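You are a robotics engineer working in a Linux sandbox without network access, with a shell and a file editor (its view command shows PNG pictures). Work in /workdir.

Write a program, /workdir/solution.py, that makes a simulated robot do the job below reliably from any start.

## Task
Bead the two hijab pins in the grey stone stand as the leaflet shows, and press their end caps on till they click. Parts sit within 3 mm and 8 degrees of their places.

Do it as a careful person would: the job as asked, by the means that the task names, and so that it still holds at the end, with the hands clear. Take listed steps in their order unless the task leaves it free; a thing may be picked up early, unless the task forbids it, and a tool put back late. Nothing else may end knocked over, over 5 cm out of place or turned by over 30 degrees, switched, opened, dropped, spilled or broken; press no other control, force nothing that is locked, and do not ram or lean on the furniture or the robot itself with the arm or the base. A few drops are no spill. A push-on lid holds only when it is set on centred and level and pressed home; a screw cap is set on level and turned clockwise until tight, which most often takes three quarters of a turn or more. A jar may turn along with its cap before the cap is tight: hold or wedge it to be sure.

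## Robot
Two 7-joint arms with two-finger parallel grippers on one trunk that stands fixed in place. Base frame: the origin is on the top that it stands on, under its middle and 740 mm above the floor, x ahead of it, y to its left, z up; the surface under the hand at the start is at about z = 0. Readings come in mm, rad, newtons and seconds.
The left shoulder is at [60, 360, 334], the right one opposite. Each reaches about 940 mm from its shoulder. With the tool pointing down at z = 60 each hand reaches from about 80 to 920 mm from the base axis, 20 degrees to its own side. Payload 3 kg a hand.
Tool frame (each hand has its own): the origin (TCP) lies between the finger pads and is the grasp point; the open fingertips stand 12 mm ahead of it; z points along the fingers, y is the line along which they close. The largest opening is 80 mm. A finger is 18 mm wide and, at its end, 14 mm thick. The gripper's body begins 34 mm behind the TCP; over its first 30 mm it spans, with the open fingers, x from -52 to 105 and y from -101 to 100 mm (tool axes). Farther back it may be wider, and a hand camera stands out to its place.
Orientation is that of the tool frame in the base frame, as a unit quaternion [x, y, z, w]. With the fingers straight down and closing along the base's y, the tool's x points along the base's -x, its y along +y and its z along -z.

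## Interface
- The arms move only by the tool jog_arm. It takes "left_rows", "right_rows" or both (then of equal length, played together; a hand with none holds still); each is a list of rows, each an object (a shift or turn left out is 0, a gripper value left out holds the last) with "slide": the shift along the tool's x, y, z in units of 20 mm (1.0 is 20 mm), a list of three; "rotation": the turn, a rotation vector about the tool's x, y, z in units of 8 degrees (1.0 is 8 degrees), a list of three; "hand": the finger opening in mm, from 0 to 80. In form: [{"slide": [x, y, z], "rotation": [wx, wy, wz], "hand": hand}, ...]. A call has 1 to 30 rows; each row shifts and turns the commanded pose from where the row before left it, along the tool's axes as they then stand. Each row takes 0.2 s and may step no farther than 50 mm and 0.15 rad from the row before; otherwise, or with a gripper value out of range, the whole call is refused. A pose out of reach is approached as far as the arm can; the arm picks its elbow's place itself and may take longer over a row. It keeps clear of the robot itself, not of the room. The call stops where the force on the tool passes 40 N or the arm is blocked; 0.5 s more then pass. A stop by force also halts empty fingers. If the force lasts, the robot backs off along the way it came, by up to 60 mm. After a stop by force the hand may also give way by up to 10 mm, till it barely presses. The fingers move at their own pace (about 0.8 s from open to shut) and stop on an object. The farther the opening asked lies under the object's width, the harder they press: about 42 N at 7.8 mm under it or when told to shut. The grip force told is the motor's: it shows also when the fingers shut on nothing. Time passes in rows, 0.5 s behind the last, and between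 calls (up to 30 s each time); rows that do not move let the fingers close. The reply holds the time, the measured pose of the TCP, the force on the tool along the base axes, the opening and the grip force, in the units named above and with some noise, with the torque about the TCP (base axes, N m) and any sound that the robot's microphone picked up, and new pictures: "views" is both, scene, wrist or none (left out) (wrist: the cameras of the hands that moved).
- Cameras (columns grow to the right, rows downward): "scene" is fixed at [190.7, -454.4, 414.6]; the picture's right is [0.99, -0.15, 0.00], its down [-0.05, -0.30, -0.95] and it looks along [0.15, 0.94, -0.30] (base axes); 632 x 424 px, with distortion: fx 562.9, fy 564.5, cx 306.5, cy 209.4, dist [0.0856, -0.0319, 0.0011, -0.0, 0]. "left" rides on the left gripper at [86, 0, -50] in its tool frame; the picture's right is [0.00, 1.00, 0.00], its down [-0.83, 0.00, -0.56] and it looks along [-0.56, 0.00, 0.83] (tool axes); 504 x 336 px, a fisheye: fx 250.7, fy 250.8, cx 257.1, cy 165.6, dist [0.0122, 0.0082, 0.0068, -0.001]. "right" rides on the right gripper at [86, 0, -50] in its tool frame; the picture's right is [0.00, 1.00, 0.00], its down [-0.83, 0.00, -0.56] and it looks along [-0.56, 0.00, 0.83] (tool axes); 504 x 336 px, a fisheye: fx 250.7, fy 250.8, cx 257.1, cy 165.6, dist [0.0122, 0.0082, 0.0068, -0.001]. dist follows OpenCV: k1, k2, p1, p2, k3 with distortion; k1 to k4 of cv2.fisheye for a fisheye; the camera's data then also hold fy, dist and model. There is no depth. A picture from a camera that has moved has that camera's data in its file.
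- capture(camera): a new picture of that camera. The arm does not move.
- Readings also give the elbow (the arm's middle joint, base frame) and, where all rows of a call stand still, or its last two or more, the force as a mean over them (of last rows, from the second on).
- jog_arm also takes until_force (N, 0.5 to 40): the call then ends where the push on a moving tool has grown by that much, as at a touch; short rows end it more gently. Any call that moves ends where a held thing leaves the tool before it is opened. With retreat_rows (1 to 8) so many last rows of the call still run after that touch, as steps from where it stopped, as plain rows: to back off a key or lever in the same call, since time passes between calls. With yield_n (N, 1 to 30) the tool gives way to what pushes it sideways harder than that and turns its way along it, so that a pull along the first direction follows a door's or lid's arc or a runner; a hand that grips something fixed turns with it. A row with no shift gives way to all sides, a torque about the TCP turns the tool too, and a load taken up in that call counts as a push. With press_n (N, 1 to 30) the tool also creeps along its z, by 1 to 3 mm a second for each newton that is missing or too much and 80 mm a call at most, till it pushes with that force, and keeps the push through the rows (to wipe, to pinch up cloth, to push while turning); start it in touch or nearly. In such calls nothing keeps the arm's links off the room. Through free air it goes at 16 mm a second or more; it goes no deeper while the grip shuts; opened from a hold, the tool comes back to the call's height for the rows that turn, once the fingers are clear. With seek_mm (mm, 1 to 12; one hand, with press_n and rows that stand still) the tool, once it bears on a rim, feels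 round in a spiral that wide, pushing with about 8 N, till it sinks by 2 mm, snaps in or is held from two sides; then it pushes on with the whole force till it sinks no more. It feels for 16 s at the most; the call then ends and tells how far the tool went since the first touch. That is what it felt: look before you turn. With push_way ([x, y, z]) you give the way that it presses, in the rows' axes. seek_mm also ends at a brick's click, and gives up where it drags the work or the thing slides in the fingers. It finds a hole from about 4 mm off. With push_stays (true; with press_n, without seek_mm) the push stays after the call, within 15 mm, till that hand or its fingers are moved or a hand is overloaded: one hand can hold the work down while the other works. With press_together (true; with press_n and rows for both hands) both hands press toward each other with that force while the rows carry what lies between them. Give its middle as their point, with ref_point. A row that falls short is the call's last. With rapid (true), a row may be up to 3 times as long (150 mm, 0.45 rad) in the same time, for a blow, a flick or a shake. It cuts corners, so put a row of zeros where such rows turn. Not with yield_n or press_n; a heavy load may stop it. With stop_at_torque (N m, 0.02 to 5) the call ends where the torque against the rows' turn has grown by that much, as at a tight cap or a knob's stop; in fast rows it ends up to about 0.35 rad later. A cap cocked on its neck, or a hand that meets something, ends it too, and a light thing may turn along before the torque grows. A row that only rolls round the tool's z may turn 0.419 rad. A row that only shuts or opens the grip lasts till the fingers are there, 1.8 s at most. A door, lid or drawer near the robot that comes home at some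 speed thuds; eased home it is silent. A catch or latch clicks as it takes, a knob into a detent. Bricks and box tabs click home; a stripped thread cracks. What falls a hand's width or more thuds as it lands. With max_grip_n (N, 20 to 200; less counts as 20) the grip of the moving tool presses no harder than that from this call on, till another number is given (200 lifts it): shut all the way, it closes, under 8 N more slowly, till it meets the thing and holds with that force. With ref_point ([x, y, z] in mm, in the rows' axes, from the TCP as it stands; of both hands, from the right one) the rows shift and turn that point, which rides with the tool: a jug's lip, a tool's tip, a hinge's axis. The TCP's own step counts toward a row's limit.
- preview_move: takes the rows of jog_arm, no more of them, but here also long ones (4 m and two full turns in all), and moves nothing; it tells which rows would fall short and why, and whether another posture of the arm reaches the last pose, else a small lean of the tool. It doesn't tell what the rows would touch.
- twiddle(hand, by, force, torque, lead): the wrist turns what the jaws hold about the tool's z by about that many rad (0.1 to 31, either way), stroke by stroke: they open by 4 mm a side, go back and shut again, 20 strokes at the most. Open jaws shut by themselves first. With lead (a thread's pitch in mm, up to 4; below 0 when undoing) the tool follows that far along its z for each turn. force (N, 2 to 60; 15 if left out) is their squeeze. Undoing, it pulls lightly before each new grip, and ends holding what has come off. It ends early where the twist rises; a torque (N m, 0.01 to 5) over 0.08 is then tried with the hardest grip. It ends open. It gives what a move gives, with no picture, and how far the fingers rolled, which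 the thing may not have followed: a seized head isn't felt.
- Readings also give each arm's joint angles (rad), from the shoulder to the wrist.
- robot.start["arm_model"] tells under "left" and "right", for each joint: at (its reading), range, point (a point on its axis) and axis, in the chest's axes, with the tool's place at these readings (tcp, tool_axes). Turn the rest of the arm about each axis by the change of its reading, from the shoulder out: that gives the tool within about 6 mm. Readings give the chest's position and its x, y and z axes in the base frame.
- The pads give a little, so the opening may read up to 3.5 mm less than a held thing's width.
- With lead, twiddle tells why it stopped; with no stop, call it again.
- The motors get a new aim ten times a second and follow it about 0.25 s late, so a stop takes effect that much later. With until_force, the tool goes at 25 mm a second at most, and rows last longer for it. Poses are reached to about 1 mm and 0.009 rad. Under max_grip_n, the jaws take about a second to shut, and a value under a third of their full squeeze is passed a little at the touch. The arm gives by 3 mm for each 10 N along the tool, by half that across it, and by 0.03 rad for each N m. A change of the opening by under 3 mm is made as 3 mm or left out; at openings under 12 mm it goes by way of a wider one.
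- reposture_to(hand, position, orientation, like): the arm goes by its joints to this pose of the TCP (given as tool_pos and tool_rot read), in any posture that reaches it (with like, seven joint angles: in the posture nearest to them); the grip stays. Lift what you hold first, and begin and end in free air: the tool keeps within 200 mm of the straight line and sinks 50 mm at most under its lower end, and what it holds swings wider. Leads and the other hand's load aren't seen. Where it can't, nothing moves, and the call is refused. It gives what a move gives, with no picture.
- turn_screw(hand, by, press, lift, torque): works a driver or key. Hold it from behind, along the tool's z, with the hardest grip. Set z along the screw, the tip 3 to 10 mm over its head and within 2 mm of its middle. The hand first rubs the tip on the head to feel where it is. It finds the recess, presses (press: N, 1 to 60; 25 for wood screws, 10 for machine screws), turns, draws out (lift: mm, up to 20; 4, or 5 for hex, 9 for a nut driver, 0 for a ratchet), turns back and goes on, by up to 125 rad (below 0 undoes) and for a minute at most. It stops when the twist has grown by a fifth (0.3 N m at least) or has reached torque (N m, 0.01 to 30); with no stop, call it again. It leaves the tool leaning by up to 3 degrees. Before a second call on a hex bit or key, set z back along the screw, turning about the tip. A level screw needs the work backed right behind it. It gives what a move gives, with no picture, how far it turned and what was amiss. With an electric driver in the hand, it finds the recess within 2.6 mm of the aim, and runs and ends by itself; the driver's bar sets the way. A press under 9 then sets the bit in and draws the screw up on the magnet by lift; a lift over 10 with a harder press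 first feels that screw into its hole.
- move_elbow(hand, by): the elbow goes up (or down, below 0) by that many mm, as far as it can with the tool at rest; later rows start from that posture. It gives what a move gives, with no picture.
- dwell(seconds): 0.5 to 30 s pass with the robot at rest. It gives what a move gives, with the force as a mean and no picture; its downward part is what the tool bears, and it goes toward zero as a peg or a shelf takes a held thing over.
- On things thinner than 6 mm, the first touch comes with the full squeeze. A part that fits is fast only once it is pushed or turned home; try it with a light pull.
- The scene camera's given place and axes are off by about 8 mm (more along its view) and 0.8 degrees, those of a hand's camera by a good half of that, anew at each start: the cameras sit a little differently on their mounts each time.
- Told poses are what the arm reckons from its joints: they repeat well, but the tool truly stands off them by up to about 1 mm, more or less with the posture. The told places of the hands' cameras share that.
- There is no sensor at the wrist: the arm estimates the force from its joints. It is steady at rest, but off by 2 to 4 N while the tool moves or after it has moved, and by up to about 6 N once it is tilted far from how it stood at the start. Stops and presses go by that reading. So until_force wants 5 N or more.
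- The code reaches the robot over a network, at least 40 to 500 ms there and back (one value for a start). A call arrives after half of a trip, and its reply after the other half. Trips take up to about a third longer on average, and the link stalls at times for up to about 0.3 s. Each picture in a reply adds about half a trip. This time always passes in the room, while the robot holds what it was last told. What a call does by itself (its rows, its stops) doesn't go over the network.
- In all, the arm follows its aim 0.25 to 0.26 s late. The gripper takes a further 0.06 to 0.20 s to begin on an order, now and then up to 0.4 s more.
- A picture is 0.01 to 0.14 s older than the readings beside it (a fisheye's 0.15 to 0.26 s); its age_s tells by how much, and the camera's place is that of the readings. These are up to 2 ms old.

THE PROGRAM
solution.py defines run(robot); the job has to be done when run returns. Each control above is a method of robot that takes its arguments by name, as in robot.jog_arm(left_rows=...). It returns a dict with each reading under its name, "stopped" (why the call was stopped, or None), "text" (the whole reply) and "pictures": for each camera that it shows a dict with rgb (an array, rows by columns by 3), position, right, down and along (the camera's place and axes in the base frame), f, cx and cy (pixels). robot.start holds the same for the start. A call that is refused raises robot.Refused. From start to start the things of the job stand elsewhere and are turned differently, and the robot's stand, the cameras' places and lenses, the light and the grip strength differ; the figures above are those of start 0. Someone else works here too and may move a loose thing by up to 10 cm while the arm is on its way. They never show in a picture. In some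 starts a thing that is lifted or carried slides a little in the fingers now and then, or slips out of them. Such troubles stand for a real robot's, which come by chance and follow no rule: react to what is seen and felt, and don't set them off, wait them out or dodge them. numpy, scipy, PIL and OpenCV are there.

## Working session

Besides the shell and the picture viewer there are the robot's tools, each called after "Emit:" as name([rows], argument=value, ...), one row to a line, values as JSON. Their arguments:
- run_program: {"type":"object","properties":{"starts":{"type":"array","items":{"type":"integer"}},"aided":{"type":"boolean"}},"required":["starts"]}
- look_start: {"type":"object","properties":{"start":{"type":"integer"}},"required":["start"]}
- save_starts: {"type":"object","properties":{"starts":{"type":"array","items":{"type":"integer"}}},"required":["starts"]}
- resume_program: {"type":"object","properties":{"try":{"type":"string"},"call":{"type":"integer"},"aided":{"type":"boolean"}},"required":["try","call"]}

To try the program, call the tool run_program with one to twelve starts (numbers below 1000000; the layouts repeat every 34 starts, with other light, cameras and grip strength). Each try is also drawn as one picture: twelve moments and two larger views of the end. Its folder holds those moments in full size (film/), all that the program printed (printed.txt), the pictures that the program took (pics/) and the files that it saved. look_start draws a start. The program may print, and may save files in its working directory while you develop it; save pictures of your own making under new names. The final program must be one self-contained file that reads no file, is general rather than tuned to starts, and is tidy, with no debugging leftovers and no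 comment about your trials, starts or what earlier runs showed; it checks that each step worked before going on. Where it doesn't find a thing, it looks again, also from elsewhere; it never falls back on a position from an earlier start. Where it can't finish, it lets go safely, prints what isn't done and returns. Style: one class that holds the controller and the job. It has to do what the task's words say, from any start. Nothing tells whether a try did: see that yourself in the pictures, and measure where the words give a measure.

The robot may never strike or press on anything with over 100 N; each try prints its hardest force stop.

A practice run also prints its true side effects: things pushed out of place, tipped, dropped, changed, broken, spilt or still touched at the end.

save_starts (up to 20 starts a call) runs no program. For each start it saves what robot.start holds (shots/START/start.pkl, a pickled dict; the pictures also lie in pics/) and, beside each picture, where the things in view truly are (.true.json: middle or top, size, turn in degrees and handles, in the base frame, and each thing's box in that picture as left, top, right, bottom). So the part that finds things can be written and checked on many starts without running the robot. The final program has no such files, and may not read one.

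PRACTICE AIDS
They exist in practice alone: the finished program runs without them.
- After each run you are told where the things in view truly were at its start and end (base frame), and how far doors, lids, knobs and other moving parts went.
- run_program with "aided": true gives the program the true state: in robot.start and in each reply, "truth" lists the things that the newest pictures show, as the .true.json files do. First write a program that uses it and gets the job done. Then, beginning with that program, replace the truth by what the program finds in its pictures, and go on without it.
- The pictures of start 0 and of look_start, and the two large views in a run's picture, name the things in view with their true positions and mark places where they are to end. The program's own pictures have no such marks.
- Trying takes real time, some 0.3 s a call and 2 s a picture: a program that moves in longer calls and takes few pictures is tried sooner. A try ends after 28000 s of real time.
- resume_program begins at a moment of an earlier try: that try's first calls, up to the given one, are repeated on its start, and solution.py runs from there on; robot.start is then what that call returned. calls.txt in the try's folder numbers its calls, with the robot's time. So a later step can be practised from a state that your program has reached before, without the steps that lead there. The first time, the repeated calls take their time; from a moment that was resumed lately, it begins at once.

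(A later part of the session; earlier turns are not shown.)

Emit:
run_program(starts=[115,116,117,118,119,120,121,122,123,124], aided=true)

```text
start 115: the program ran to its end; ended at 27 s after 22 calls; force stops 0; side effects: none; picture: runs/011_start115/film.png
truly, at the start (base frame, mm): pin stand middle [334.0, 291.0, 26.0], turned -157.0 degrees; hijab pin middle [320.0, 124.0, 55.0], turned -59.0 degrees; bead middle [551.0, 217.0, 10.0], turned -78.0 degrees; bead middle [295.0, 413.0, 5.0], turned 95.0 degrees; bead middle [486.0, 343.0, 10.0], turned 168.0 degrees; bead middle [526.0, 350.0, 8.0], turned 51.0 degrees; hijab pin middle [361.0, 149.0, 50.0], turned -59.0 degrees; bead middle [325.0, 508.0, 5.0], turned -29.0 degrees; bead middle [579.0, 275.0, 8.0], turned -41.0 degrees; bead middle [448.0, 462.0, 5.0], turned 147.0 degrees; end cap middle [199.0, 360.0, 7.0], turned 37.0 degrees; end cap middle [368.0, 449.0, 7.0], turned 107.0 degrees; rolled hijab middle [437.0, 0.0, 46.0], turned -115.0 degrees; rolled hijab middle [437.0, -80.0, 46.0], turned 44.0 degrees; leaflet middle [702.0, 298.0, 133.0], turned -90.0 degrees; long divider middle [544.0, -145.0, 35.0], turned -90.0 degrees
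truly, at the end (base frame, mm): pin stand middle [334.0, 291.0, 26.0], turned -157.0 degrees; hijab pin middle [320.0, 124.0, 55.0], turned -59.0 degrees; bead middle [551.0, 217.0, 10.0], turned -78.0 degrees; bead middle [295.0, 413.0, 5.0], turned 95.0 degrees; bead middle [486.0, 343.0, 10.0], turned 168.0 degrees; bead middle [526.0, 350.0, 8.0], turned 51.0 degrees; hijab pin middle [361.0, 149.0, 50.0], turned -59.0 degrees; bead middle [325.0, 508.0, 5.0], turned -29.0 degrees; bead middle [579.0, 275.0, 8.0], turned -41.0 degrees; bead middle [448.0, 462.0, 5.0], turned 147.0 degrees; end cap middle [199.0, 360.0, 7.0], turned 37.0 degrees; end cap middle [368.0, 449.0, 7.0], turned 107.0 degrees; wooden block middle [341.0, 137.0, 25.0], turned 31.0 degrees; rolled hijab middle [277.0, 0.0, 46.0], turned 111.0 degrees; rolled hijab middle [357.0, 0.0, 46.0], turned 178.0 degrees; bead board middle [517.0, 235.0, 3.0], turned -89.0 degrees
repo left [ 0.2 -0.2  0. ] [-0.06 -0.63 -0.02  2.14 -0.01  1.98  0.01] [-0.063, -0.628, -0.017, 2.136, -0.009, 1.981, 0.009] 16.9 None

start 116: the program ran to its end; ended at 28 s after 22 calls; force stops 0; side effects: none; picture: runs/011_start116/film.png
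truly, at the start (base frame, mm): pin stand middle [286.0, 320.0, 26.0], turned 51.0 degrees; hijab pin middle [327.0, 175.0, 55.0], turned -82.0 degrees; bead middle [560.0, 452.0, 5.0], turned 86.0 degrees; bead middle [555.0, 129.0, 10.0], turned -95.0 degrees; bead middle [396.0, 426.0, 5.0], turned 12.0 degrees; bead middle [379.0, 274.0, 5.0], turned -72.0 degrees; hijab pin middle [375.0, 182.0, 50.0], turned -82.0 degrees; bead middle [370.0, 391.0, 5.0], turned -98.0 degrees; bead middle [349.0, 104.0, 5.0], turned 48.0 degrees; bead middle [400.0, 328.0, 5.0], turned 131.0 degrees; end cap middle [160.0, 386.0, 7.0], turned 7.0 degrees; end cap middle [412.0, 377.0, 7.0], turned -83.0 degrees; rolled hijab middle [437.0, 0.0, 46.0], turned -115.0 degrees; bead board middle [502.0, 219.0, 3.0], turned -92.0 degrees; leaflet middle [700.0, 320.0, 133.0], turned -89.0 degrees; rolled hijab middle [437.0, -80.0, 46.0], turned 44.0 degrees
truly, at the end (base frame, mm): pin stand middle [286.0, 320.0, 26.0], turned 51.0 degrees; hijab pin middle [327.0, 175.0, 55.0], turned -82.0 degrees; bead middle [560.0, 452.0, 5.0], turned 86.0 degrees; bead middle [555.0, 129.0, 10.0], turned -95.0 degrees; bead middle [396.0, 426.0, 5.0], turned 12.0 degrees; bead middle [379.0, 274.0, 5.0], turned -72.0 degrees; hijab pin middle [375.0, 182.0, 50.0], turned -82.0 degrees; bead middle [370.0, 391.0, 5.0], turned -98.0 degrees; bead middle [349.0, 104.0, 5.0], turned 48.0 degrees; bead middle [400.0, 328.0, 5.0], turned 131.0 degrees; end cap middle [160.0, 386.0, 7.0], turned 7.0 degrees; end cap middle [412.0, 377.0, 7.0], turned -83.0 degrees; wooden block middle [351.0, 179.0, 25.0], turned 8.0 degrees; rolled hijab middle [277.0, 0.0, 46.0], turned 111.0 degrees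; rolled hijab middle [357.0, 0.0, 46.0], turned 178.0 degrees; bead board middle [502.0, 219.0, 3.0], turned -92.0 degrees
repo left [0.3 0.2 0.1] [-0.06 -0.63 -0.02  2.14 -0.01  1.98  0.01] [-0.063, -0.628, -0.021, 2.136, -0.007, 1.981, 0.01] 17.8 None

start 117: the program ran to its end; ended at 32 s after 22 calls; force stops 0; side effects: none; picture: runs/011_start117/film.png
truly, at the start (base frame, mm): pin stand middle [365.0, 78.0, 26.0], turned -178.0 degrees; hijab pin middle [186.0, 233.0, 55.0], turned -90.0 degrees; bead middle [379.0, 424.0, 5.0], turned 139.0 degrees; bead middle [401.0, 372.0, 5.0], turned 99.0 degrees; bead middle [392.0, 304.0, 5.0], turned 89.0 degrees; bead middle [524.0, 447.0, 5.0], turned 42.0 degrees; hijab pin middle [234.0, 233.0, 50.0], turned -90.0 degrees; bead middle [563.0, 272.0, 5.0], turned 47.0 degrees; bead middle [287.0, 268.0, 5.0], turned 120.0 degrees; bead middle [339.0, 186.0, 5.0], turned -112.0 degrees; end cap middle [373.0, 480.0, 7.0], turned 160.0 degrees; end cap middle [322.0, 358.0, 7.0], turned 131.0 degrees; rolled hijab middle [437.0, 0.0, 46.0], turned -115.0 degrees; long divider middle [544.0, -145.0, 35.0], turned -90.0 degrees; long divider middle [509.0, -145.0, 35.0], turned -90.0 degrees; rolled hijab middle [437.0, -80.0, 46.0], turned 44.0 degrees
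truly, at the end (base frame, mm): pin stand middle [365.0, 78.0, 26.0], turned -178.0 degrees; hijab pin middle [186.0, 233.0, 55.0], turned -90.0 degrees; bead middle [379.0, 424.0, 5.0], turned 139.0 degrees; bead middle [401.0, 372.0, 5.0], turned 99.0 degrees; bead middle [392.0, 304.0, 5.0], turned 89.0 degrees; bead middle [524.0, 447.0, 5.0], turned 42.0 degrees; hijab pin middle [234.0, 233.0, 50.0], turned -90.0 degrees; bead middle [563.0, 272.0, 5.0], turned 47.0 degrees; bead middle [287.0, 268.0, 5.0], turned 120.0 degrees; bead middle [339.0, 186.0, 5.0], turned -112.0 degrees; end cap middle [373.0, 480.0, 7.0], turned 160.0 degrees; end cap middle [322.0, 358.0, 7.0], turned 131.0 degrees; wooden block middle [210.0, 233.0, 25.0], turned 0.0 degrees; rolled hijab middle [277.0, 0.0, 46.0], turned 111.0 degrees; rolled hijab middle [357.0, 0.0, 46.0], turned 178.0 degrees; bead board middle [487.0, 290.0, 3.0], turned -90.0 degrees
repo left [ 0.  -0.2  0.3] [-0.06 -0.63 -0.02  2.14 -0.01  1.98  0.01] [-0.063, -0.628, -0.019, 2.136, -0.007, 1.981, 0.009] 20.1 None

start 118: the program ran to its end; ended at 33 s after 22 calls; force stops 0; side effects: none; picture: runs/011_start118/film.png
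truly, at the start (base frame, mm): pin stand middle [268.0, 277.0, 26.0], turned 139.0 degrees; hijab pin middle [216.0, 154.0, 55.0], turned -79.0 degrees; bead middle [359.0, 128.0, 5.0], turned 13.0 degrees; bead middle [494.0, 205.0, 10.0], turned 13.0 degrees; bead middle [299.0, 457.0, 5.0], turned -96.0 degrees; bead middle [566.0, 335.0, 5.0], turned -80.0 degrees; hijab pin middle [263.0, 163.0, 50.0], turned -79.0 degrees; bead middle [496.0, 70.0, 5.0], turned 171.0 degrees; bead middle [544.0, 212.0, 10.0], turned -84.0 degrees; bead middle [536.0, 131.0, 5.0], turned -88.0 degrees; end cap middle [202.0, 360.0, 7.0], turned -175.0 degrees; end cap middle [420.0, 465.0, 7.0], turned -29.0 degrees; rolled hijab middle [437.0, 0.0, 46.0], turned -115.0 degrees; rolled hijab middle [437.0, -80.0, 46.0], turned 44.0 degrees; leaflet middle [696.0, 250.0, 133.0], turned -91.0 degrees; rolled hijab middle [357.0, 0.0, 46.0], turned 178.0 degrees
truly, at the end (base frame, mm): pin stand middle [268.0, 277.0, 26.0], turned 139.0 degrees; hijab pin middle [216.0, 154.0, 55.0], turned -79.0 degrees; bead middle [359.0, 128.0, 5.0], turned 13.0 degrees; bead middle [494.0, 205.0, 10.0], turned 13.0 degrees; bead middle [299.0, 457.0, 5.0], turned -96.0 degrees; bead middle [566.0, 335.0, 5.0], turned -80.0 degrees; hijab pin middle [263.0, 163.0, 50.0], turned -79.0 degrees; bead middle [496.0, 70.0, 5.0], turned 171.0 degrees; bead middle [544.0, 212.0, 10.0], turned -84.0 degrees; bead middle [536.0, 131.0, 5.0], turned -88.0 degrees; end cap middle [202.0, 360.0, 7.0], turned -175.0 degrees; end cap middle [420.0, 465.0, 7.0], turned -29.0 degrees; wooden block middle [240.0, 159.0, 25.0], turned 11.0 degrees; rolled hijab middle [277.0, 0.0, 46.0], turned 111.0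 degrees; rolled hijab middle [357.0, 0.0, 46.0], turned 178.0 degrees; bead board middle [487.0, 290.0, 3.0], turned -90.0 degrees
repo left [ 0.1  0.  -0.1] [-0.06 -0.63 -0.02  2.14 -0.01  1.98  0.01] [-0.066, -0.63, -0.017, 2.136, -0.005, 1.981, 0.009] 20.6 None

start 119: the program ran to its end; ended at 27 s after 22 calls; force stops 0; side effects: none; picture: runs/011_start119/film.png
truly, at the start (base frame, mm): pin stand middle [277.0, 276.0, 26.0], turned -157.0 degrees; hijab pin middle [235.0, 95.0, 55.0], turned -88.0 degrees; bead middle [289.0, 174.0, 5.0], turned -117.0 degrees; bead middle [362.0, 423.0, 5.0], turned -46.0 degrees; bead middle [188.0, 231.0, 5.0], turned -39.0 degrees; bead middle [455.0, 155.0, 10.0], turned 134.0 degrees; hijab pin middle [283.0, 97.0, 50.0], turned -88.0 degrees; bead middle [326.0, 187.0, 5.0], turned -1.0 degrees; bead middle [423.0, 67.0, 5.0], turned -121.0 degrees; bead middle [500.0, 103.0, 5.0], turned -99.0 degrees; end cap middle [281.0, 349.0, 7.0], turned 115.0 degrees; end cap middle [415.0, 414.0, 7.0], turned -176.0 degrees; leaflet middle [636.0, 196.0, 133.0], turned -92.0 degrees; rolled hijab middle [387.0, -50.0, 46.0], turned -115.0 degrees; bead board middle [440.0, 238.0, 3.0], turned -91.0 degrees; rolled hijab middle [387.0, -130.0, 46.0], turned 44.0 degrees
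truly, at the end (base frame, mm): pin stand middle [277.0, 276.0, 26.0], turned -157.0 degrees; hijab pin middle [235.0, 95.0, 55.0], turned -88.0 degrees; bead middle [289.0, 174.0, 5.0], turned -117.0 degrees; bead middle [362.0, 423.0, 5.0], turned -46.0 degrees; bead middle [188.0, 231.0, 5.0], turned -39.0 degrees; bead middle [455.0, 155.0, 10.0], turned 134.0 degrees; hijab pin middle [283.0, 97.0, 50.0], turned -88.0 degrees; bead middle [326.0, 187.0, 5.0], turned -1.0 degrees; bead middle [423.0, 67.0, 5.0], turned -121.0 degrees; bead middle [500.0, 103.0, 5.0], turned -99.0 degrees; end cap middle [281.0, 349.0, 7.0], turned 115.0 degrees; end cap middle [415.0, 414.0, 7.0], turned -176.0 degrees; wooden block middle [259.0, 96.0, 25.0], turned 2.0 degrees; bead board middle [440.0, 238.0, 3.0], turned -91.0 degrees; rolled hijab middle [227.0, -50.0, 46.0], turned 111.0 degrees; rolled hijab middle [307.0, -50.0, 46.0], turned 178.0 degrees
repo left [-0.2 -0.2  0. ] [-0.06 -0.63 -0.02  2.14 -0.01  1.98  0.01] [-0.065, -0.632, -0.021, 2.14, -0.003, 1.977, 0.01] 17.2 None

start 120: the program ran to its end; ended at 32 s after 22 calls; force stops 0; side effects: none; picture: runs/011_start120/film.png
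truly, at the start (base frame, mm): pin stand middle [143.0, 202.0, 26.0], turned 144.0 degrees; hijab pin middle [253.0, 123.0, 55.0], turned -86.0 degrees; bead middle [358.0, 186.0, 5.0], turned 129.0 degrees; bead middle [432.0, 464.0, 5.0], turned 72.0 degrees; bead middle [464.0, 409.0, 5.0], turned -79.0 degrees; bead middle [316.0, 52.0, 5.0], turned 45.0 degrees; hijab pin middle [301.0, 126.0, 50.0], turned -86.0 degrees; bead middle [291.0, 324.0, 5.0], turned -80.0 degrees; bead middle [411.0, 271.0, 10.0], turned 95.0 degrees; bead middle [364.0, 428.0, 5.0], turned -18.0 degrees; end cap middle [195.0, 314.0, 7.0], turned -128.0 degrees; end cap middle [308.0, 376.0, 7.0], turned 69.0 degrees; leaflet middle [644.0, 258.0, 133.0], turned -90.0 degrees; bead board middle [450.0, 232.0, 3.0], turned -83.0 degrees; rolled hijab middle [387.0, -50.0, 46.0], turned -115.0 degrees; rolled hijab middle [387.0, -130.0, 46.0], turned 44.0 degrees
truly, at the end (base frame, mm): pin stand middle [143.0, 202.0, 26.0], turned 144.0 degrees; hijab pin middle [253.0, 123.0, 55.0], turned -86.0 degrees; bead middle [358.0, 186.0, 5.0], turned 129.0 degrees; bead middle [432.0, 464.0, 5.0], turned 72.0 degrees; bead middle [464.0, 409.0, 5.0], turned -79.0 degrees; bead middle [316.0, 52.0, 5.0], turned 45.0 degrees; hijab pin middle [301.0, 126.0, 50.0], turned -86.0 degrees; bead middle [291.0, 324.0, 5.0], turned -80.0 degrees; bead middle [411.0, 271.0, 10.0], turned 95.0 degrees; bead middle [364.0, 428.0, 5.0], turned -18.0 degrees; end cap middle [195.0, 314.0, 7.0], turned -128.0 degrees; end cap middle [308.0, 376.0, 7.0], turned 69.0 degrees; wooden block middle [277.0, 125.0, 25.0], turned 4.0 degrees; bead board middle [450.0, 232.0, 3.0], turned -83.0 degrees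; rolled hijab middle [227.0, -50.0, 46.0], turned 111.0 degrees; rolled hijab middle [307.0, -50.0, 46.0], turned 178.0 degrees
repo left [-0.5 -0.1  0.6] [-0.06 -0.63 -0.02  2.14 -0.01  1.98  0.01] [-0.065, -0.632, -0.021, 2.138, -0.002, 1.981, 0.01] 20.2 None

start 121: the program ran to its end; ended at 33 s after 22 calls; force stops 0; side effects: none; picture: runs/011_start121/film.png
truly, at the start (base frame, mm): pin stand middle [253.0, 336.0, 26.0], turned 172.0 degrees; hijab pin middle [216.0, 118.0, 55.0], turned -53.0 degrees; bead middle [155.0, 440.0, 5.0], turned -14.0 degrees; bead middle [321.0, 395.0, 5.0], turned 4.0 degrees; bead middle [388.0, 470.0, 5.0], turned -17.0 degrees; bead middle [463.0, 309.0, 10.0], turned -122.0 degrees; hijab pin middle [254.0, 147.0, 50.0], turned -53.0 degrees; bead middle [511.0, 183.0, 5.0], turned 76.0 degrees; bead middle [363.0, 406.0, 5.0], turned -33.0 degrees; bead middle [512.0, 233.0, 5.0], turned 65.0 degrees; end cap middle [167.0, 369.0, 7.0], turned -56.0 degrees; end cap middle [411.0, 405.0, 7.0], turned -68.0 degrees; leaflet middle [640.0, 260.0, 133.0], turned -88.0 degrees; bead board middle [423.0, 201.0, 3.0], turned -85.0 degrees; rolled hijab middle [387.0, -50.0, 46.0], turned -115.0 degrees; long divider middle [494.0, -195.0, 35.0], turned -90.0 degrees
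truly, at the end (base frame, mm): pin stand middle [253.0, 336.0, 26.0], turned 172.0 degrees; hijab pin middle [216.0, 118.0, 55.0], turned -53.0 degrees; bead middle [155.0, 440.0, 5.0], turned -14.0 degrees; bead middle [321.0, 395.0, 5.0], turned 4.0 degrees; bead middle [388.0, 470.0, 5.0], turned -17.0 degrees; bead middle [463.0, 309.0, 10.0], turned -122.0 degrees; hijab pin middle [254.0, 147.0, 50.0], turned -53.0 degrees; bead middle [511.0, 183.0, 5.0], turned 76.0 degrees; bead middle [363.0, 406.0, 5.0], turned -33.0 degrees; bead middle [512.0, 233.0, 5.0], turned 65.0 degrees; end cap middle [167.0, 369.0, 7.0], turned -56.0 degrees; end cap middle [411.0, 405.0, 7.0], turned -68.0 degrees; wooden block middle [235.0, 132.0, 25.0], turned 37.0 degrees; bead board middle [423.0, 201.0, 3.0], turned -85.0 degrees; rolled hijab middle [227.0, -50.0, 46.0], turned 111.0 degrees; rolled hijab middle [307.0, -50.0, 46.0], turned 178.0 degrees
repo left [-0.3  0.  -0.1] [-0.06 -0.63 -0.02  2.14 -0.01  1.98  0.01] [-0.061, -0.632, -0.021, 2.138, -0.005, 1.979, 0.005] 20.4 None

start 122: the program ran to its end; ended at 26 s after 22 calls; force stops 0; side effects: none; picture: runs/011_start122/film.png
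truly, at the start (base frame, mm): pin stand middle [280.0, 381.0, 26.0], turned -101.0 degrees; hijab pin middle [285.0, 146.0, 55.0], turned -66.0 degrees; bead middle [409.0, 425.0, 10.0], turned -169.0 degrees; bead middle [477.0, 382.0, 10.0], turned -12.0 degrees; bead middle [428.0, 163.0, 5.0], turned 86.0 degrees; bead middle [502.0, 122.0, 5.0], turned -120.0 degrees; hijab pin middle [329.0, 165.0, 50.0], turned -66.0 degrees; bead middle [350.0, 391.0, 5.0], turned -175.0 degrees; bead middle [491.0, 178.0, 5.0], turned 64.0 degrees; bead middle [358.0, 293.0, 5.0], turned -116.0 degrees; end cap middle [370.0, 536.0, 7.0], turned 146.0 degrees; end cap middle [509.0, 515.0, 7.0], turned 8.0 degrees; rolled hijab middle [437.0, 0.0, 46.0], turned -115.0 degrees; rolled hijab middle [437.0, -80.0, 46.0], turned 44.0 degrees; long divider middle [544.0, -145.0, 35.0], turned -90.0 degrees; long divider middle [509.0, -145.0, 35.0], turned -90.0 degrees
truly, at the end (base frame, mm): pin stand middle [280.0, 381.0, 26.0], turned -101.0 degrees; hijab pin middle [285.0, 146.0, 55.0], turned -66.0 degrees; bead middle [409.0, 425.0, 10.0], turned -169.0 degrees; bead middle [477.0, 382.0, 10.0], turned -12.0 degrees; bead middle [428.0, 163.0, 5.0], turned 86.0 degrees; bead middle [502.0, 122.0, 5.0], turned -120.0 degrees; hijab pin middle [329.0, 165.0, 50.0], turned -66.0 degrees; bead middle [350.0, 391.0, 5.0], turned -175.0 degrees; bead middle [491.0, 178.0, 5.0], turned 64.0 degrees; bead middle [358.0, 293.0, 5.0], turned -116.0 degrees; end cap middle [370.0, 536.0, 7.0], turned 146.0 degrees; end cap middle [509.0, 515.0, 7.0], turned 8.0 degrees; wooden block middle [307.0, 156.0, 25.0], turned 24.0 degrees; rolled hijab middle [277.0, 0.0, 46.0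], turned 111.0 degrees; rolled hijab middle [357.0, 0.0, 46.0], turned 178.0 degrees; bead board middle [468.0, 323.0, 3.0], turned -83.0 degrees
repo left [0.2 0.2 0. ] [-0.06 -0.63 -0.02  2.14 -0.01  1.98  0.01] [-0.066, -0.632, -0.017, 2.138, -0.007, 1.977, 0.005] 16.3 None

start 123: the program ran to its end; ended at 29 s after 22 calls; force stops 0; side effects: none; picture: runs/011_start123/film.png
truly, at the start (base frame, mm): pin stand middle [303.0, 420.0, 26.0], turned -81.0 degrees; hijab pin middle [203.0, 153.0, 55.0], turned -67.0 degrees; bead middle [398.0, 66.0, 5.0], turned 11.0 degrees; bead middle [526.0, 362.0, 10.0], turned -75.0 degrees; bead middle [375.0, 162.0, 5.0], turned -171.0 degrees; bead middle [538.0, 194.0, 10.0], turned -70.0 degrees; hijab pin middle [247.0, 172.0, 50.0], turned -67.0 degrees; bead middle [472.0, 409.0, 5.0], turned -58.0 degrees; bead middle [570.0, 267.0, 5.0], turned 36.0 degrees; bead middle [427.0, 354.0, 10.0], turned -87.0 degrees; end cap middle [315.0, 253.0, 7.0], turned 7.0 degrees; end cap middle [312.0, 318.0, 7.0], turned 103.0 degrees; rolled hijab middle [437.0, -50.0, 46.0], turned -115.0 degrees; rolled hijab middle [357.0, -50.0, 46.0], turned 178.0 degrees; rolled hijab middle [437.0, -130.0, 46.0], turned 44.0 degrees; rolled hijab middle [357.0, -130.0, 46.0], turned -23.0 degrees
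truly, at the end (base frame, mm): pin stand middle [303.0, 420.0, 26.0], turned -81.0 degrees; hijab pin middle [203.0, 153.0, 55.0], turned -67.0 degrees; bead middle [398.0, 66.0, 5.0], turned 11.0 degrees; bead middle [526.0, 362.0, 10.0], turned -75.0 degrees; bead middle [375.0, 162.0, 5.0], turned -171.0 degrees; bead middle [538.0, 194.0, 10.0], turned -70.0 degrees; hijab pin middle [247.0, 172.0, 50.0], turned -67.0 degrees; bead middle [472.0, 409.0, 5.0], turned -58.0 degrees; bead middle [570.0, 267.0, 5.0], turned 36.0 degrees; bead middle [427.0, 354.0, 10.0], turned -87.0 degrees; end cap middle [315.0, 253.0, 7.0], turned 7.0 degrees; end cap middle [312.0, 318.0, 7.0], turned 103.0 degrees; wooden block middle [225.0, 162.0, 25.0], turned 23.0 degrees; bead board middle [481.0, 267.0, 3.0], turned -90.0 degrees; rolled hijab middle [277.0, -50.0, 46.0], turned 111.0 degrees; rolled hijab middle [357.0, -50.0, 46.0], turned 178.0 degrees
repo left [ 0.1  0.2 -0.4] [-0.06 -0.63 -0.02  2.14 -0.01  1.98  0.01] [-0.068, -0.628, -0.017, 2.138, -0.005, 1.979, 0.005] 18.2 None

start 124: the program ran to its end; ended at 25 s after 22 calls; force stops 0; side effects: none; picture: runs/011_start124/film.png
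truly, at the start (base frame, mm): pin stand middle [259.0, 395.0, 26.0], turned 131.0 degrees; hijab pin middle [223.0, 276.0, 55.0], turned -128.0 degrees; bead middle [469.0, 135.0, 10.0], turned 138.0 degrees; bead middle [477.0, 261.0, 10.0], turned -158.0 degrees; bead middle [440.0, 398.0, 5.0], turned -86.0 degrees; bead middle [326.0, 255.0, 5.0], turned -168.0 degrees; hijab pin middle [261.0, 246.0, 50.0], turned -128.0 degrees; bead middle [412.0, 337.0, 5.0], turned 111.0 degrees; bead middle [378.0, 411.0, 5.0], turned -17.0 degrees; bead middle [534.0, 415.0, 5.0], turned 106.0 degrees; end cap middle [181.0, 502.0, 7.0], turned 8.0 degrees; end cap middle [390.0, 461.0, 7.0], turned 24.0 degrees; rolled hijab middle [437.0, 0.0, 46.0], turned -115.0 degrees; long divider middle [544.0, -145.0, 35.0], turned -90.0 degrees; rolled hijab middle [437.0, -80.0, 46.0], turned 44.0 degrees; long divider middle [509.0, -145.0, 35.0], turned -90.0 degrees
truly, at the end (base frame, mm): pin stand middle [259.0, 395.0, 26.0], turned 131.0 degrees; hijab pin middle [223.0, 276.0, 55.0], turned -128.0 degrees; bead middle [469.0, 135.0, 10.0], turned 138.0 degrees; bead middle [477.0, 261.0, 10.0], turned -158.0 degrees; bead middle [440.0, 398.0, 5.0], turned -86.0 degrees; bead middle [326.0, 255.0, 5.0], turned -168.0 degrees; hijab pin middle [261.0, 246.0, 50.0], turned -128.0 degrees; bead middle [412.0, 337.0, 5.0], turned 111.0 degrees; bead middle [378.0, 411.0, 5.0], turned -17.0 degrees; bead middle [534.0, 415.0, 5.0], turned 106.0 degrees; end cap middle [181.0, 502.0, 7.0], turned 8.0 degrees; end cap middle [390.0, 461.0, 7.0], turned 24.0 degrees; wooden block middle [242.0, 261.0, 25.0], turned -38.0 degrees; rolled hijab middle [277.0, 0.0, 46.0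], turned 111.0 degrees; rolled hijab middle [357.0, 0.0, 46.0], turned 178.0 degrees; bead board middle [480.0, 217.0, 3.0], turned -101.0 degrees
repo left [-0.6  0.1 -0.5] [-0.06 -0.63 -0.02  2.14 -0.01  1.98  0.01] [-0.065, -0.63, -0.019, 2.138, -0.007, 1.983, 0.01] 15.8 None
```

Emit:
run_program(starts=[125,126,127,128,129,130,131,132,133,134], aided=true)

```text
start 125: the program ran to its end; ended at 27 s after 22 calls; force stops 0; side effects: none; picture: runs/012_start125/film.png
truly, at the start (base frame, mm): pin stand middle [466.0, 443.0, 26.0], turned -91.0 degrees; hijab pin middle [295.0, 216.0, 55.0], turned -120.0 degrees; bead middle [555.0, 102.0, 5.0], turned -135.0 degrees; bead middle [408.0, 361.0, 5.0], turned -138.0 degrees; bead middle [262.0, 399.0, 5.0], turned 143.0 degrees; bead middle [518.0, 396.0, 5.0], turned -165.0 degrees; hijab pin middle [336.0, 192.0, 50.0], turned -120.0 degrees; bead middle [518.0, 158.0, 10.0], turned 141.0 degrees; bead middle [448.0, 296.0, 10.0], turned 150.0 degrees; bead middle [434.0, 77.0, 5.0], turned -116.0 degrees; end cap middle [185.0, 266.0, 7.0], turned -61.0 degrees; end cap middle [302.0, 422.0, 7.0], turned -125.0 degrees; leaflet middle [697.0, 278.0, 133.0], turned -90.0 degrees; rolled hijab middle [437.0, -50.0, 46.0], turned -115.0 degrees; long divider middle [544.0, -195.0, 35.0], turned -90.0 degrees; rolled hijab middle [437.0, -130.0, 46.0], turned 44.0 degrees
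truly, at the end (base frame, mm): pin stand middle [466.0, 443.0, 26.0], turned -91.0 degrees; hijab pin middle [295.0, 216.0, 55.0], turned -120.0 degrees; bead middle [555.0, 102.0, 5.0], turned -135.0 degrees; bead middle [408.0, 361.0, 5.0], turned -138.0 degrees; bead middle [262.0, 399.0, 5.0], turned 143.0 degrees; bead middle [518.0, 396.0, 5.0], turned -165.0 degrees; hijab pin middle [336.0, 192.0, 50.0], turned -120.0 degrees; bead middle [518.0, 158.0, 10.0], turned 141.0 degrees; bead middle [434.0, 77.0, 5.0], turned -116.0 degrees; end cap middle [185.0, 266.0, 7.0], turned -61.0 degrees; end cap middle [302.0, 422.0, 7.0], turned -125.0 degrees; wooden block middle [315.0, 204.0, 25.0], turned -30.0 degrees; bead board middle [487.0, 240.0, 3.0], turned -90.0 degrees; rolled hijab middle [277.0, -50.0, 46.0], turned 111.0 degrees; rolled hijab middle [357.0, -50.0, 46.0], turned 178.0 degrees; rolled hijab middle [437.0, -50.0, 46.0], turned -115.0 degrees
repo left [-0.5  0.4 -0.3] [-0.06 -0.63 -0.02  2.14 -0.01  1.98  0.01] [-0.059, -0.63, -0.023, 2.138, -0.007, 1.981, 0.012] 17.3 None

start 126: the program ran to its end; ended at 27 s after 22 calls; force stops 0; side effects: none; picture: runs/012_start126/film.png
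truly, at the start (base frame, mm): pin stand middle [311.0, 284.0, 26.0], turned 8.0 degrees; hijab pin middle [314.0, 201.0, 55.0], turned -92.0 degrees; bead middle [353.0, 119.0, 5.0], turned 75.0 degrees; bead middle [571.0, 320.0, 5.0], turned -170.0 degrees; bead middle [424.0, 475.0, 5.0], turned -128.0 degrees; bead middle [365.0, 486.0, 5.0], turned -63.0 degrees; hijab pin middle [362.0, 200.0, 50.0], turned -92.0 degrees; bead middle [327.0, 449.0, 5.0], turned 155.0 degrees; bead middle [478.0, 117.0, 5.0], turned 63.0 degrees; bead middle [241.0, 141.0, 5.0], turned 66.0 degrees; end cap middle [248.0, 492.0, 7.0], turned -107.0 degrees; end cap middle [259.0, 403.0, 7.0], turned -124.0 degrees; rolled hijab middle [437.0, 0.0, 46.0], turned -115.0 degrees; rolled hijab middle [437.0, -80.0, 46.0], turned 44.0 degrees; rolled hijab middle [357.0, 0.0, 46.0], turned 178.0 degrees; leaflet middle [691.0, 320.0, 133.0], turned -90.0 degrees
truly, at the end (base frame, mm): pin stand middle [311.0, 284.0, 26.0], turned 8.0 degrees; hijab pin middle [314.0, 201.0, 55.0], turned -92.0 degrees; bead middle [353.0, 119.0, 5.0], turned 75.0 degrees; bead middle [571.0, 320.0, 5.0], turned -170.0 degrees; bead middle [424.0, 475.0, 5.0], turned -128.0 degrees; bead middle [365.0, 486.0, 5.0], turned -63.0 degrees; hijab pin middle [362.0, 200.0, 50.0], turned -92.0 degrees; bead middle [327.0, 449.0, 5.0], turned 155.0 degrees; bead middle [478.0, 117.0, 5.0], turned 63.0 degrees; bead middle [241.0, 141.0, 5.0], turned 66.0 degrees; end cap middle [248.0, 492.0, 7.0], turned -107.0 degrees; end cap middle [259.0, 403.0, 7.0], turned -124.0 degrees; wooden block middle [338.0, 200.0, 25.0], turned -2.0 degrees; rolled hijab middle [277.0, 0.0, 46.0], turned 111.0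 degrees; rolled hijab middle [357.0, 0.0, 46.0], turned 178.0 degrees; bead board middle [487.0, 290.0, 3.0], turned -90.0 degrees
repo left [-0.2  0.9  0.1] [-0.06 -0.63 -0.02  2.14 -0.01  1.98  0.01] [-0.082, -0.63, -0.007, 2.136, -0.005, 1.979, -0.003] 16.8 None

start 127: the program ran to its end; ended at 29 s after 22 calls; force stops 0; side effects: none; picture: runs/012_start127/film.png
truly, at the start (base frame, mm): pin stand middle [262.0, 250.0, 26.0], turned 99.0 degrees; hijab pin middle [240.0, 133.0, 55.0], turned -81.0 degrees; bead middle [512.0, 429.0, 5.0], turned 64.0 degrees; bead middle [518.0, 75.0, 5.0], turned 16.0 degrees; bead middle [536.0, 379.0, 5.0], turned -85.0 degrees; bead middle [479.0, 184.0, 10.0], turned 134.0 degrees; hijab pin middle [288.0, 141.0, 50.0], turned -81.0 degrees; bead middle [369.0, 152.0, 5.0], turned -172.0 degrees; bead middle [480.0, 146.0, 10.0], turned -85.0 degrees; bead middle [418.0, 82.0, 5.0], turned 138.0 degrees; end cap middle [182.0, 264.0, 7.0], turned 110.0 degrees; end cap middle [392.0, 209.0, 7.0], turned 66.0 degrees; rolled hijab middle [437.0, -50.0, 46.0], turned -115.0 degrees; rolled hijab middle [357.0, -50.0, 46.0], turned 178.0 degrees; rolled hijab middle [437.0, -130.0, 46.0], turned 44.0 degrees; rolled hijab middle [357.0, -130.0, 46.0], turned -23.0 degrees
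truly, at the end (base frame, mm): pin stand middle [262.0, 250.0, 26.0], turned 99.0 degrees; hijab pin middle [240.0, 133.0, 55.0], turned -81.0 degrees; bead middle [512.0, 429.0, 5.0], turned 64.0 degrees; bead middle [518.0, 75.0, 5.0], turned 16.0 degrees; bead middle [536.0, 379.0, 5.0], turned -85.0 degrees; bead middle [479.0, 184.0, 10.0], turned 134.0 degrees; hijab pin middle [288.0, 141.0, 50.0], turned -81.0 degrees; bead middle [369.0, 152.0, 5.0], turned -172.0 degrees; bead middle [480.0, 146.0, 10.0], turned -85.0 degrees; bead middle [418.0, 82.0, 5.0], turned 138.0 degrees; end cap middle [182.0, 264.0, 7.0], turned 110.0 degrees; end cap middle [392.0, 209.0, 7.0], turned 66.0 degrees; wooden block middle [264.0, 137.0, 25.0], turned 9.0 degrees; bead board middle [487.0, 240.0, 3.0], turned -90.0 degrees; rolled hijab middle [277.0, -50.0, 46.0], turned 111.0 degrees; rolled hijab middle [357.0, -50.0, 46.0], turned 178.0 degrees
repo left [ 0.1 -0.5 -0.4] [-0.06 -0.63 -0.02  2.14 -0.01  1.98  0.01] [-0.059, -0.63, -0.021, 2.138, -0.007, 1.979, 0.005] 18.2 None

start 128: the program ran to its end; ended at 27 s after 22 calls; force stops 0; side effects: none; picture: runs/012_start128/film.png
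truly, at the start (base frame, mm): pin stand middle [232.0, 430.0, 26.0], turned -155.0 degrees; hijab pin middle [222.0, 331.0, 55.0], turned -100.0 degrees; bead middle [386.0, 480.0, 5.0], turned 21.0 degrees; bead middle [414.0, 145.0, 5.0], turned -98.0 degrees; bead middle [509.0, 186.0, 5.0], turned 25.0 degrees; bead middle [473.0, 150.0, 5.0], turned 136.0 degrees; hijab pin middle [270.0, 323.0, 50.0], turned -100.0 degrees; bead middle [514.0, 316.0, 5.0], turned 145.0 degrees; bead middle [344.0, 236.0, 5.0], turned -142.0 degrees; bead middle [327.0, 439.0, 5.0], turned -88.0 degrees; end cap middle [135.0, 503.0, 7.0], turned -85.0 degrees; end cap middle [286.0, 531.0, 7.0], turned 109.0 degrees; rolled hijab middle [387.0, 50.0, 46.0], turned -115.0 degrees; long divider middle [494.0, -95.0, 35.0], turned -90.0 degrees; rolled hijab middle [387.0, -30.0, 46.0], turned 44.0 degrees; long divider middle [459.0, -95.0, 35.0], turned -90.0 degrees
truly, at the end (base frame, mm): pin stand middle [232.0, 430.0, 26.0], turned -155.0 degrees; hijab pin middle [222.0, 331.0, 55.0], turned -100.0 degrees; bead middle [386.0, 480.0, 5.0], turned 21.0 degrees; bead middle [414.0, 145.0, 5.0], turned -98.0 degrees; bead middle [509.0, 186.0, 5.0], turned 25.0 degrees; bead middle [473.0, 150.0, 5.0], turned 136.0 degrees; hijab pin middle [270.0, 323.0, 50.0], turned -100.0 degrees; bead middle [514.0, 316.0, 5.0], turned 145.0 degrees; bead middle [344.0, 236.0, 5.0], turned -142.0 degrees; bead middle [327.0, 439.0, 5.0], turned -88.0 degrees; end cap middle [135.0, 503.0, 7.0], turned -85.0 degrees; end cap middle [286.0, 531.0, 7.0], turned 109.0 degrees; wooden block middle [246.0, 327.0, 25.0], turned -10.0 degrees; rolled hijab middle [227.0, 50.0, 46.0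], turned 111.0 degrees; rolled hijab middle [307.0, 50.0, 46.0], turned 178.0 degrees; rolled hijab middle [387.0, 50.0, 46.0], turned -115.0 degrees
repo left [-0.1  0.8  0. ] [-0.06 -0.63 -0.02  2.14 -0.01  1.98  0.01] [-0.066, -0.628, -0.019, 2.136, -0.005, 1.983, 0.01] 16.7 None

start 129: the program ran to its end; ended at 26 s after 22 calls; force stops 0; side effects: none; picture: runs/012_start129/film.png
truly, at the start (base frame, mm): pin stand middle [263.0, 320.0, 26.0], turned -152.0 degrees; hijab pin middle [242.0, 183.0, 55.0], turned -72.0 degrees; bead middle [489.0, 394.0, 10.0], turned 172.0 degrees; bead middle [510.0, 256.0, 5.0], turned 172.0 degrees; bead middle [509.0, 333.0, 5.0], turned 35.0 degrees; bead middle [463.0, 144.0, 5.0], turned -124.0 degrees; hijab pin middle [287.0, 198.0, 50.0], turned -72.0 degrees; bead middle [510.0, 120.0, 5.0], turned -38.0 degrees; bead middle [333.0, 395.0, 5.0], turned -103.0 degrees; bead middle [285.0, 92.0, 5.0], turned -60.0 degrees; end cap middle [294.0, 444.0, 7.0], turned -135.0 degrees; end cap middle [440.0, 511.0, 7.0], turned -62.0 degrees; rolled hijab middle [387.0, 0.0, 46.0], turned -115.0 degrees; leaflet middle [647.0, 345.0, 133.0], turned -92.0 degrees; rolled hijab middle [387.0, -80.0, 46.0], turned 44.0 degrees; rolled hijab middle [307.0, 0.0, 46.0], turned 178.0 degrees
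truly, at the end (base frame, mm): pin stand middle [263.0, 320.0, 26.0], turned -152.0 degrees; hijab pin middle [242.0, 183.0, 55.0], turned -72.0 degrees; bead middle [489.0, 394.0, 10.0], turned 172.0 degrees; bead middle [510.0, 256.0, 5.0], turned 172.0 degrees; bead middle [509.0, 333.0, 5.0], turned 35.0 degrees; bead middle [463.0, 144.0, 5.0], turned -124.0 degrees; hijab pin middle [287.0, 198.0, 50.0], turned -72.0 degrees; bead middle [510.0, 120.0, 5.0], turned -38.0 degrees; bead middle [333.0, 395.0, 5.0], turned -103.0 degrees; bead middle [285.0, 92.0, 5.0], turned -60.0 degrees; end cap middle [294.0, 444.0, 7.0], turned -135.0 degrees; end cap middle [440.0, 511.0, 7.0], turned -62.0 degrees; wooden block middle [265.0, 190.0, 25.0], turned 18.0 degrees; bead board middle [437.0, 290.0, 3.0], turned -90.0 degrees; rolled hijab middle [227.0, 0.0, 46.0], turned 111.0 degrees; rolled hijab middle [307.0, 0.0, 46.0], turned 178.0 degrees
repo left [-0.4 -0.2 -0.4] [-0.06 -0.63 -0.02  2.14 -0.01  1.98  0.01] [-0.068, -0.63, -0.016, 2.138, -0.007, 1.981, 0.003] 16.0 None

start 130: the program ran to its end; ended at 31 s after 22 calls; force stops 0; side effects: none; picture: runs/012_start130/film.png
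truly, at the start (base frame, mm): pin stand middle [309.0, 33.0, 26.0], turned 176.0 degrees; hijab pin middle [186.0, 182.0, 55.0], turned -89.0 degrees; bead middle [264.0, 320.0, 5.0], turned -125.0 degrees; bead middle [286.0, 432.0, 5.0], turned -60.0 degrees; bead middle [510.0, 194.0, 5.0], turned 6.0 degrees; bead middle [323.0, 283.0, 5.0], turned 18.0 degrees; hijab pin middle [234.0, 183.0, 50.0], turned -89.0 degrees; bead middle [314.0, 180.0, 5.0], turned 134.0 degrees; bead middle [447.0, 105.0, 5.0], turned 76.0 degrees; bead middle [353.0, 469.0, 5.0], turned -61.0 degrees; end cap middle [137.0, 272.0, 7.0], turned 147.0 degrees; end cap middle [237.0, 383.0, 7.0], turned 25.0 degrees; leaflet middle [638.0, 244.0, 133.0], turned -88.0 degrees; rolled hijab middle [387.0, -50.0, 46.0], turned -115.0 degrees; long divider middle [494.0, -195.0, 35.0], turned -90.0 degrees; long divider middle [459.0, -195.0, 35.0], turned -90.0 degrees
truly, at the end (base frame, mm): pin stand middle [309.0, 33.0, 26.0], turned 176.0 degrees; hijab pin middle [186.0, 182.0, 55.0], turned -89.0 degrees; bead middle [264.0, 320.0, 5.0], turned -125.0 degrees; bead middle [286.0, 432.0, 5.0], turned -60.0 degrees; bead middle [510.0, 194.0, 5.0], turned 6.0 degrees; bead middle [323.0, 283.0, 5.0], turned 18.0 degrees; hijab pin middle [234.0, 183.0, 50.0], turned -89.0 degrees; bead middle [314.0, 180.0, 5.0], turned 134.0 degrees; bead middle [447.0, 105.0, 5.0], turned 76.0 degrees; bead middle [353.0, 469.0, 5.0], turned -61.0 degrees; end cap middle [137.0, 272.0, 7.0], turned 147.0 degrees; end cap middle [237.0, 383.0, 7.0], turned 25.0 degrees; wooden block middle [210.0, 183.0, 25.0], turned 1.0 degrees; bead board middle [437.0, 240.0, 3.0], turned -90.0 degrees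; rolled hijab middle [227.0, -50.0, 46.0], turned 111.0 degrees; rolled hijab middle [307.0, -50.0, 46.0], turned 178.0 degrees
repo left [-0.3  0.6  0. ] [-0.06 -0.63 -0.02  2.14 -0.01  1.98  0.01] [-0.061, -0.63, -0.023, 2.136, -0.007, 1.983, 0.012] 18.9 None

start 131: the program ran to its end; ended at 32 s after 22 calls; force stops 0; side effects: none; picture: runs/012_start131/film.png
truly, at the start (base frame, mm): pin stand middle [344.0, 380.0, 26.0], turned 118.0 degrees; hijab pin middle [242.0, 200.0, 55.0], turned -93.0 degrees; bead middle [562.0, 247.0, 5.0], turned 27.0 degrees; bead middle [372.0, 117.0, 5.0], turned 107.0 degrees; bead middle [472.0, 426.0, 5.0], turned 8.0 degrees; bead middle [504.0, 127.0, 10.0], turned 80.0 degrees; hijab pin middle [290.0, 198.0, 50.0], turned -93.0 degrees; bead middle [439.0, 299.0, 10.0], turned -91.0 degrees; bead middle [459.0, 61.0, 5.0], turned -12.0 degrees; bead middle [522.0, 412.0, 5.0], turned 85.0 degrees; end cap middle [210.0, 323.0, 7.0], turned -45.0 degrees; end cap middle [507.0, 467.0, 7.0], turned -79.0 degrees; rolled hijab middle [437.0, -50.0, 46.0], turned -115.0 degrees; rolled hijab middle [437.0, -130.0, 46.0], turned 44.0 degrees; rolled hijab middle [357.0, -50.0, 46.0], turned 178.0 degrees; long divider middle [544.0, -195.0, 35.0], turned -90.0 degrees
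truly, at the end (base frame, mm): pin stand middle [344.0, 380.0, 26.0], turned 118.0 degrees; hijab pin middle [242.0, 200.0, 55.0], turned -93.0 degrees; bead middle [562.0, 247.0, 5.0], turned 27.0 degrees; bead middle [372.0, 117.0, 5.0], turned 107.0 degrees; bead middle [472.0, 426.0, 5.0], turned 8.0 degrees; bead middle [504.0, 127.0, 10.0], turned 80.0 degrees; hijab pin middle [290.0, 198.0, 50.0], turned -93.0 degrees; bead middle [439.0, 299.0, 10.0], turned -91.0 degrees; bead middle [459.0, 61.0, 5.0], turned -12.0 degrees; bead middle [522.0, 412.0, 5.0], turned 85.0 degrees; end cap middle [210.0, 323.0, 7.0], turned -45.0 degrees; end cap middle [507.0, 467.0, 7.0], turned -79.0 degrees; wooden block middle [266.0, 199.0, 25.0], turned -3.0 degrees; bead board middle [478.0, 220.0, 3.0], turned -94.0 degrees; rolled hijab middle [277.0, -50.0, 46.0], turned 111.0 degrees; rolled hijab middle [357.0, -50.0, 46.0], turned 178.0 degrees
repo left [-0.5  0.3  0.1] [-0.06 -0.63 -0.02  2.14 -0.01  1.98  0.01] [-0.065, -0.634, -0.021, 2.14, -0.005, 1.977, 0.009] 19.7 None

start 132: the program ran to its end; ended at 25 s after 22 calls; force stops 0; side effects: none; picture: runs/012_start132/film.png
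truly, at the start (base frame, mm): pin stand middle [241.0, 264.0, 26.0], turned 26.0 degrees; hijab pin middle [259.0, 131.0, 55.0], turned -88.0 degrees; bead middle [454.0, 250.0, 10.0], turned -111.0 degrees; bead middle [349.0, 70.0, 5.0], turned -57.0 degrees; bead middle [359.0, 374.0, 10.0], turned 26.0 degrees; bead middle [387.0, 140.0, 5.0], turned -92.0 degrees; hijab pin middle [307.0, 132.0, 50.0], turned -88.0 degrees; bead middle [286.0, 49.0, 5.0], turned 88.0 degrees; bead middle [95.0, 225.0, 5.0], turned -150.0 degrees; bead middle [475.0, 122.0, 5.0], turned -37.0 degrees; end cap middle [293.0, 461.0, 7.0], turned -75.0 degrees; end cap middle [317.0, 410.0, 7.0], turned -55.0 degrees; leaflet middle [616.0, 213.0, 133.0], turned -91.0 degrees; rolled hijab middle [387.0, -50.0, 46.0], turned -115.0 degrees; rolled hijab middle [387.0, -130.0, 46.0], turned 44.0 degrees; long divider middle [494.0, -195.0, 35.0], turned -90.0 degrees
truly, at the end (base frame, mm): pin stand middle [241.0, 264.0, 26.0], turned 26.0 degrees; hijab pin middle [259.0, 131.0, 55.0], turned -88.0 degrees; bead middle [454.0, 250.0, 10.0], turned -111.0 degrees; bead middle [349.0, 70.0, 5.0], turned -57.0 degrees; bead middle [359.0, 374.0, 10.0], turned 26.0 degrees; bead middle [387.0, 140.0, 5.0], turned -92.0 degrees; hijab pin middle [307.0, 132.0, 50.0], turned -88.0 degrees; bead middle [286.0, 49.0, 5.0], turned 88.0 degrees; bead middle [95.0, 225.0, 5.0], turned -150.0 degrees; bead middle [475.0, 122.0, 5.0], turned -37.0 degrees; end cap middle [293.0, 461.0, 7.0], turned -75.0 degrees; end cap middle [317.0, 410.0, 7.0], turned -55.0 degrees; wooden block middle [283.0, 131.0, 25.0], turned 2.0 degrees; bead board middle [408.0, 340.0, 3.0], turned -92.0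 degrees; rolled hijab middle [227.0, -50.0, 46.0], turned 111.0 degrees; rolled hijab middle [307.0, -50.0, 46.0], turned 178.0 degrees
repo left [-0.6  0.3 -0.1] [-0.06 -0.63 -0.02  2.14 -0.01  1.98  0.01] [-0.047, -0.634, -0.031, 2.14, -0.009, 1.977, 0.012] 15.9 None

start 133: the program ran to its end; ended at 28 s after 22 calls; force stops 0; side effects: none; picture: runs/012_start133/film.png
truly, at the start (base frame, mm): pin stand middle [244.0, 331.0, 26.0], turned 17.0 degrees; hijab pin middle [268.0, 194.0, 55.0], turned -77.0 degrees; bead middle [232.0, 262.0, 5.0], turned 1.0 degrees; bead middle [416.0, 95.0, 5.0], turned 71.0 degrees; bead middle [336.0, 295.0, 5.0], turned 169.0 degrees; bead middle [270.0, 82.0, 5.0], turned 52.0 degrees; hijab pin middle [315.0, 204.0, 50.0], turned -77.0 degrees; bead middle [260.0, 119.0, 5.0], turned 168.0 degrees; bead middle [272.0, 436.0, 5.0], turned -101.0 degrees; bead middle [405.0, 356.0, 8.0], turned 27.0 degrees; end cap middle [337.0, 345.0, 7.0], turned 161.0 degrees; end cap middle [410.0, 409.0, 7.0], turned 65.0 degrees; leaflet middle [624.0, 226.0, 133.0], turned -85.0 degrees; rolled hijab middle [387.0, -50.0, 46.0], turned -115.0 degrees; bead board middle [437.0, 240.0, 3.0], turned -90.0 degrees; rolled hijab middle [387.0, -130.0, 46.0], turned 44.0 degrees
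truly, at the end (base frame, mm): pin stand middle [244.0, 331.0, 26.0], turned 17.0 degrees; hijab pin middle [268.0, 194.0, 55.0], turned -77.0 degrees; bead middle [232.0, 262.0, 5.0], turned 1.0 degrees; bead middle [416.0, 95.0, 5.0], turned 71.0 degrees; bead middle [336.0, 295.0, 5.0], turned 169.0 degrees; bead middle [270.0, 82.0, 5.0], turned 52.0 degrees; hijab pin middle [315.0, 204.0, 50.0], turned -77.0 degrees; bead middle [260.0, 119.0, 5.0], turned 168.0 degrees; bead middle [272.0, 436.0, 5.0], turned -101.0 degrees; bead middle [405.0, 356.0, 8.0], turned 27.0 degrees; end cap middle [337.0, 345.0, 7.0], turned 161.0 degrees; end cap middle [410.0, 409.0, 7.0], turned 65.0 degrees; wooden block middle [292.0, 199.0, 25.0], turned 13.0 degrees; bead board middle [437.0, 240.0, 3.0], turned -90.0 degrees; rolled hijab middle [227.0, -50.0, 46.0], turned 111.0 degrees; rolled hijab middle [307.0, -50.0, 46.0], turned 178.0 degrees
repo left [0.2 0.3 0.3] [-0.06 -0.63 -0.02  2.14 -0.01  1.98  0.01] [-0.059, -0.628, -0.024, 2.136, -0.005, 1.981, 0.01] 17.5 None

start 134: the program ran to its end; ended at 29 s after 22 calls; force stops 0; side effects: none; picture: runs/012_start134/film.png
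truly, at the start (base frame, mm): pin stand middle [286.0, 94.0, 26.0], turned -171.0 degrees; hijab pin middle [248.0, 213.0, 55.0], turned -77.0 degrees; bead middle [426.0, 485.0, 5.0], turned -150.0 degrees; bead middle [343.0, 323.0, 5.0], turned -41.0 degrees; bead middle [473.0, 337.0, 10.0], turned -176.0 degrees; bead middle [508.0, 186.0, 10.0], turned 32.0 degrees; hijab pin middle [295.0, 224.0, 50.0], turned -77.0 degrees; bead middle [374.0, 429.0, 5.0], turned 13.0 degrees; bead middle [464.0, 466.0, 5.0], turned 46.0 degrees; bead middle [548.0, 210.0, 10.0], turned 53.0 degrees; end cap middle [327.0, 452.0, 7.0], turned 50.0 degrees; end cap middle [289.0, 379.0, 7.0], turned -34.0 degrees; rolled hijab middle [437.0, 0.0, 46.0], turned -115.0 degrees; rolled hijab middle [437.0, -80.0, 46.0], turned 44.0 degrees; rolled hijab middle [357.0, 0.0, 46.0], turned 178.0 degrees; long divider middle [544.0, -145.0, 35.0], turned -90.0 degrees
truly, at the end (base frame, mm): pin stand middle [286.0, 94.0, 26.0], turned -171.0 degrees; hijab pin middle [248.0, 213.0, 55.0], turned -77.0 degrees; bead middle [426.0, 485.0, 5.0], turned -150.0 degrees; bead middle [343.0, 323.0, 5.0], turned -41.0 degrees; bead middle [473.0, 337.0, 10.0], turned -176.0 degrees; bead middle [508.0, 186.0, 10.0], turned 32.0 degrees; hijab pin middle [295.0, 224.0, 50.0], turned -77.0 degrees; bead middle [374.0, 429.0, 5.0], turned 13.0 degrees; bead middle [464.0, 466.0, 5.0], turned 46.0 degrees; bead middle [548.0, 210.0, 10.0], turned 53.0 degrees; end cap middle [327.0, 452.0, 7.0], turned 50.0 degrees; end cap middle [289.0, 379.0, 7.0], turned -34.0 degrees; wooden block middle [272.0, 218.0, 25.0], turned 13.0 degrees; rolled hijab middle [277.0, 0.0, 46.0], turned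 111.0 degrees; rolled hijab middle [357.0, 0.0, 46.0], turned 178.0 degrees; bead board middle [490.0, 289.0, 3.0], turned -84.0 degrees
repo left [ 0.1 -0.2  0. ] [-0.06 -0.63 -0.02  2.14 -0.01  1.98  0.01] [-0.063, -0.63, -0.019, 2.138, -0.007, 1.979, 0.009] 18.4 None
```

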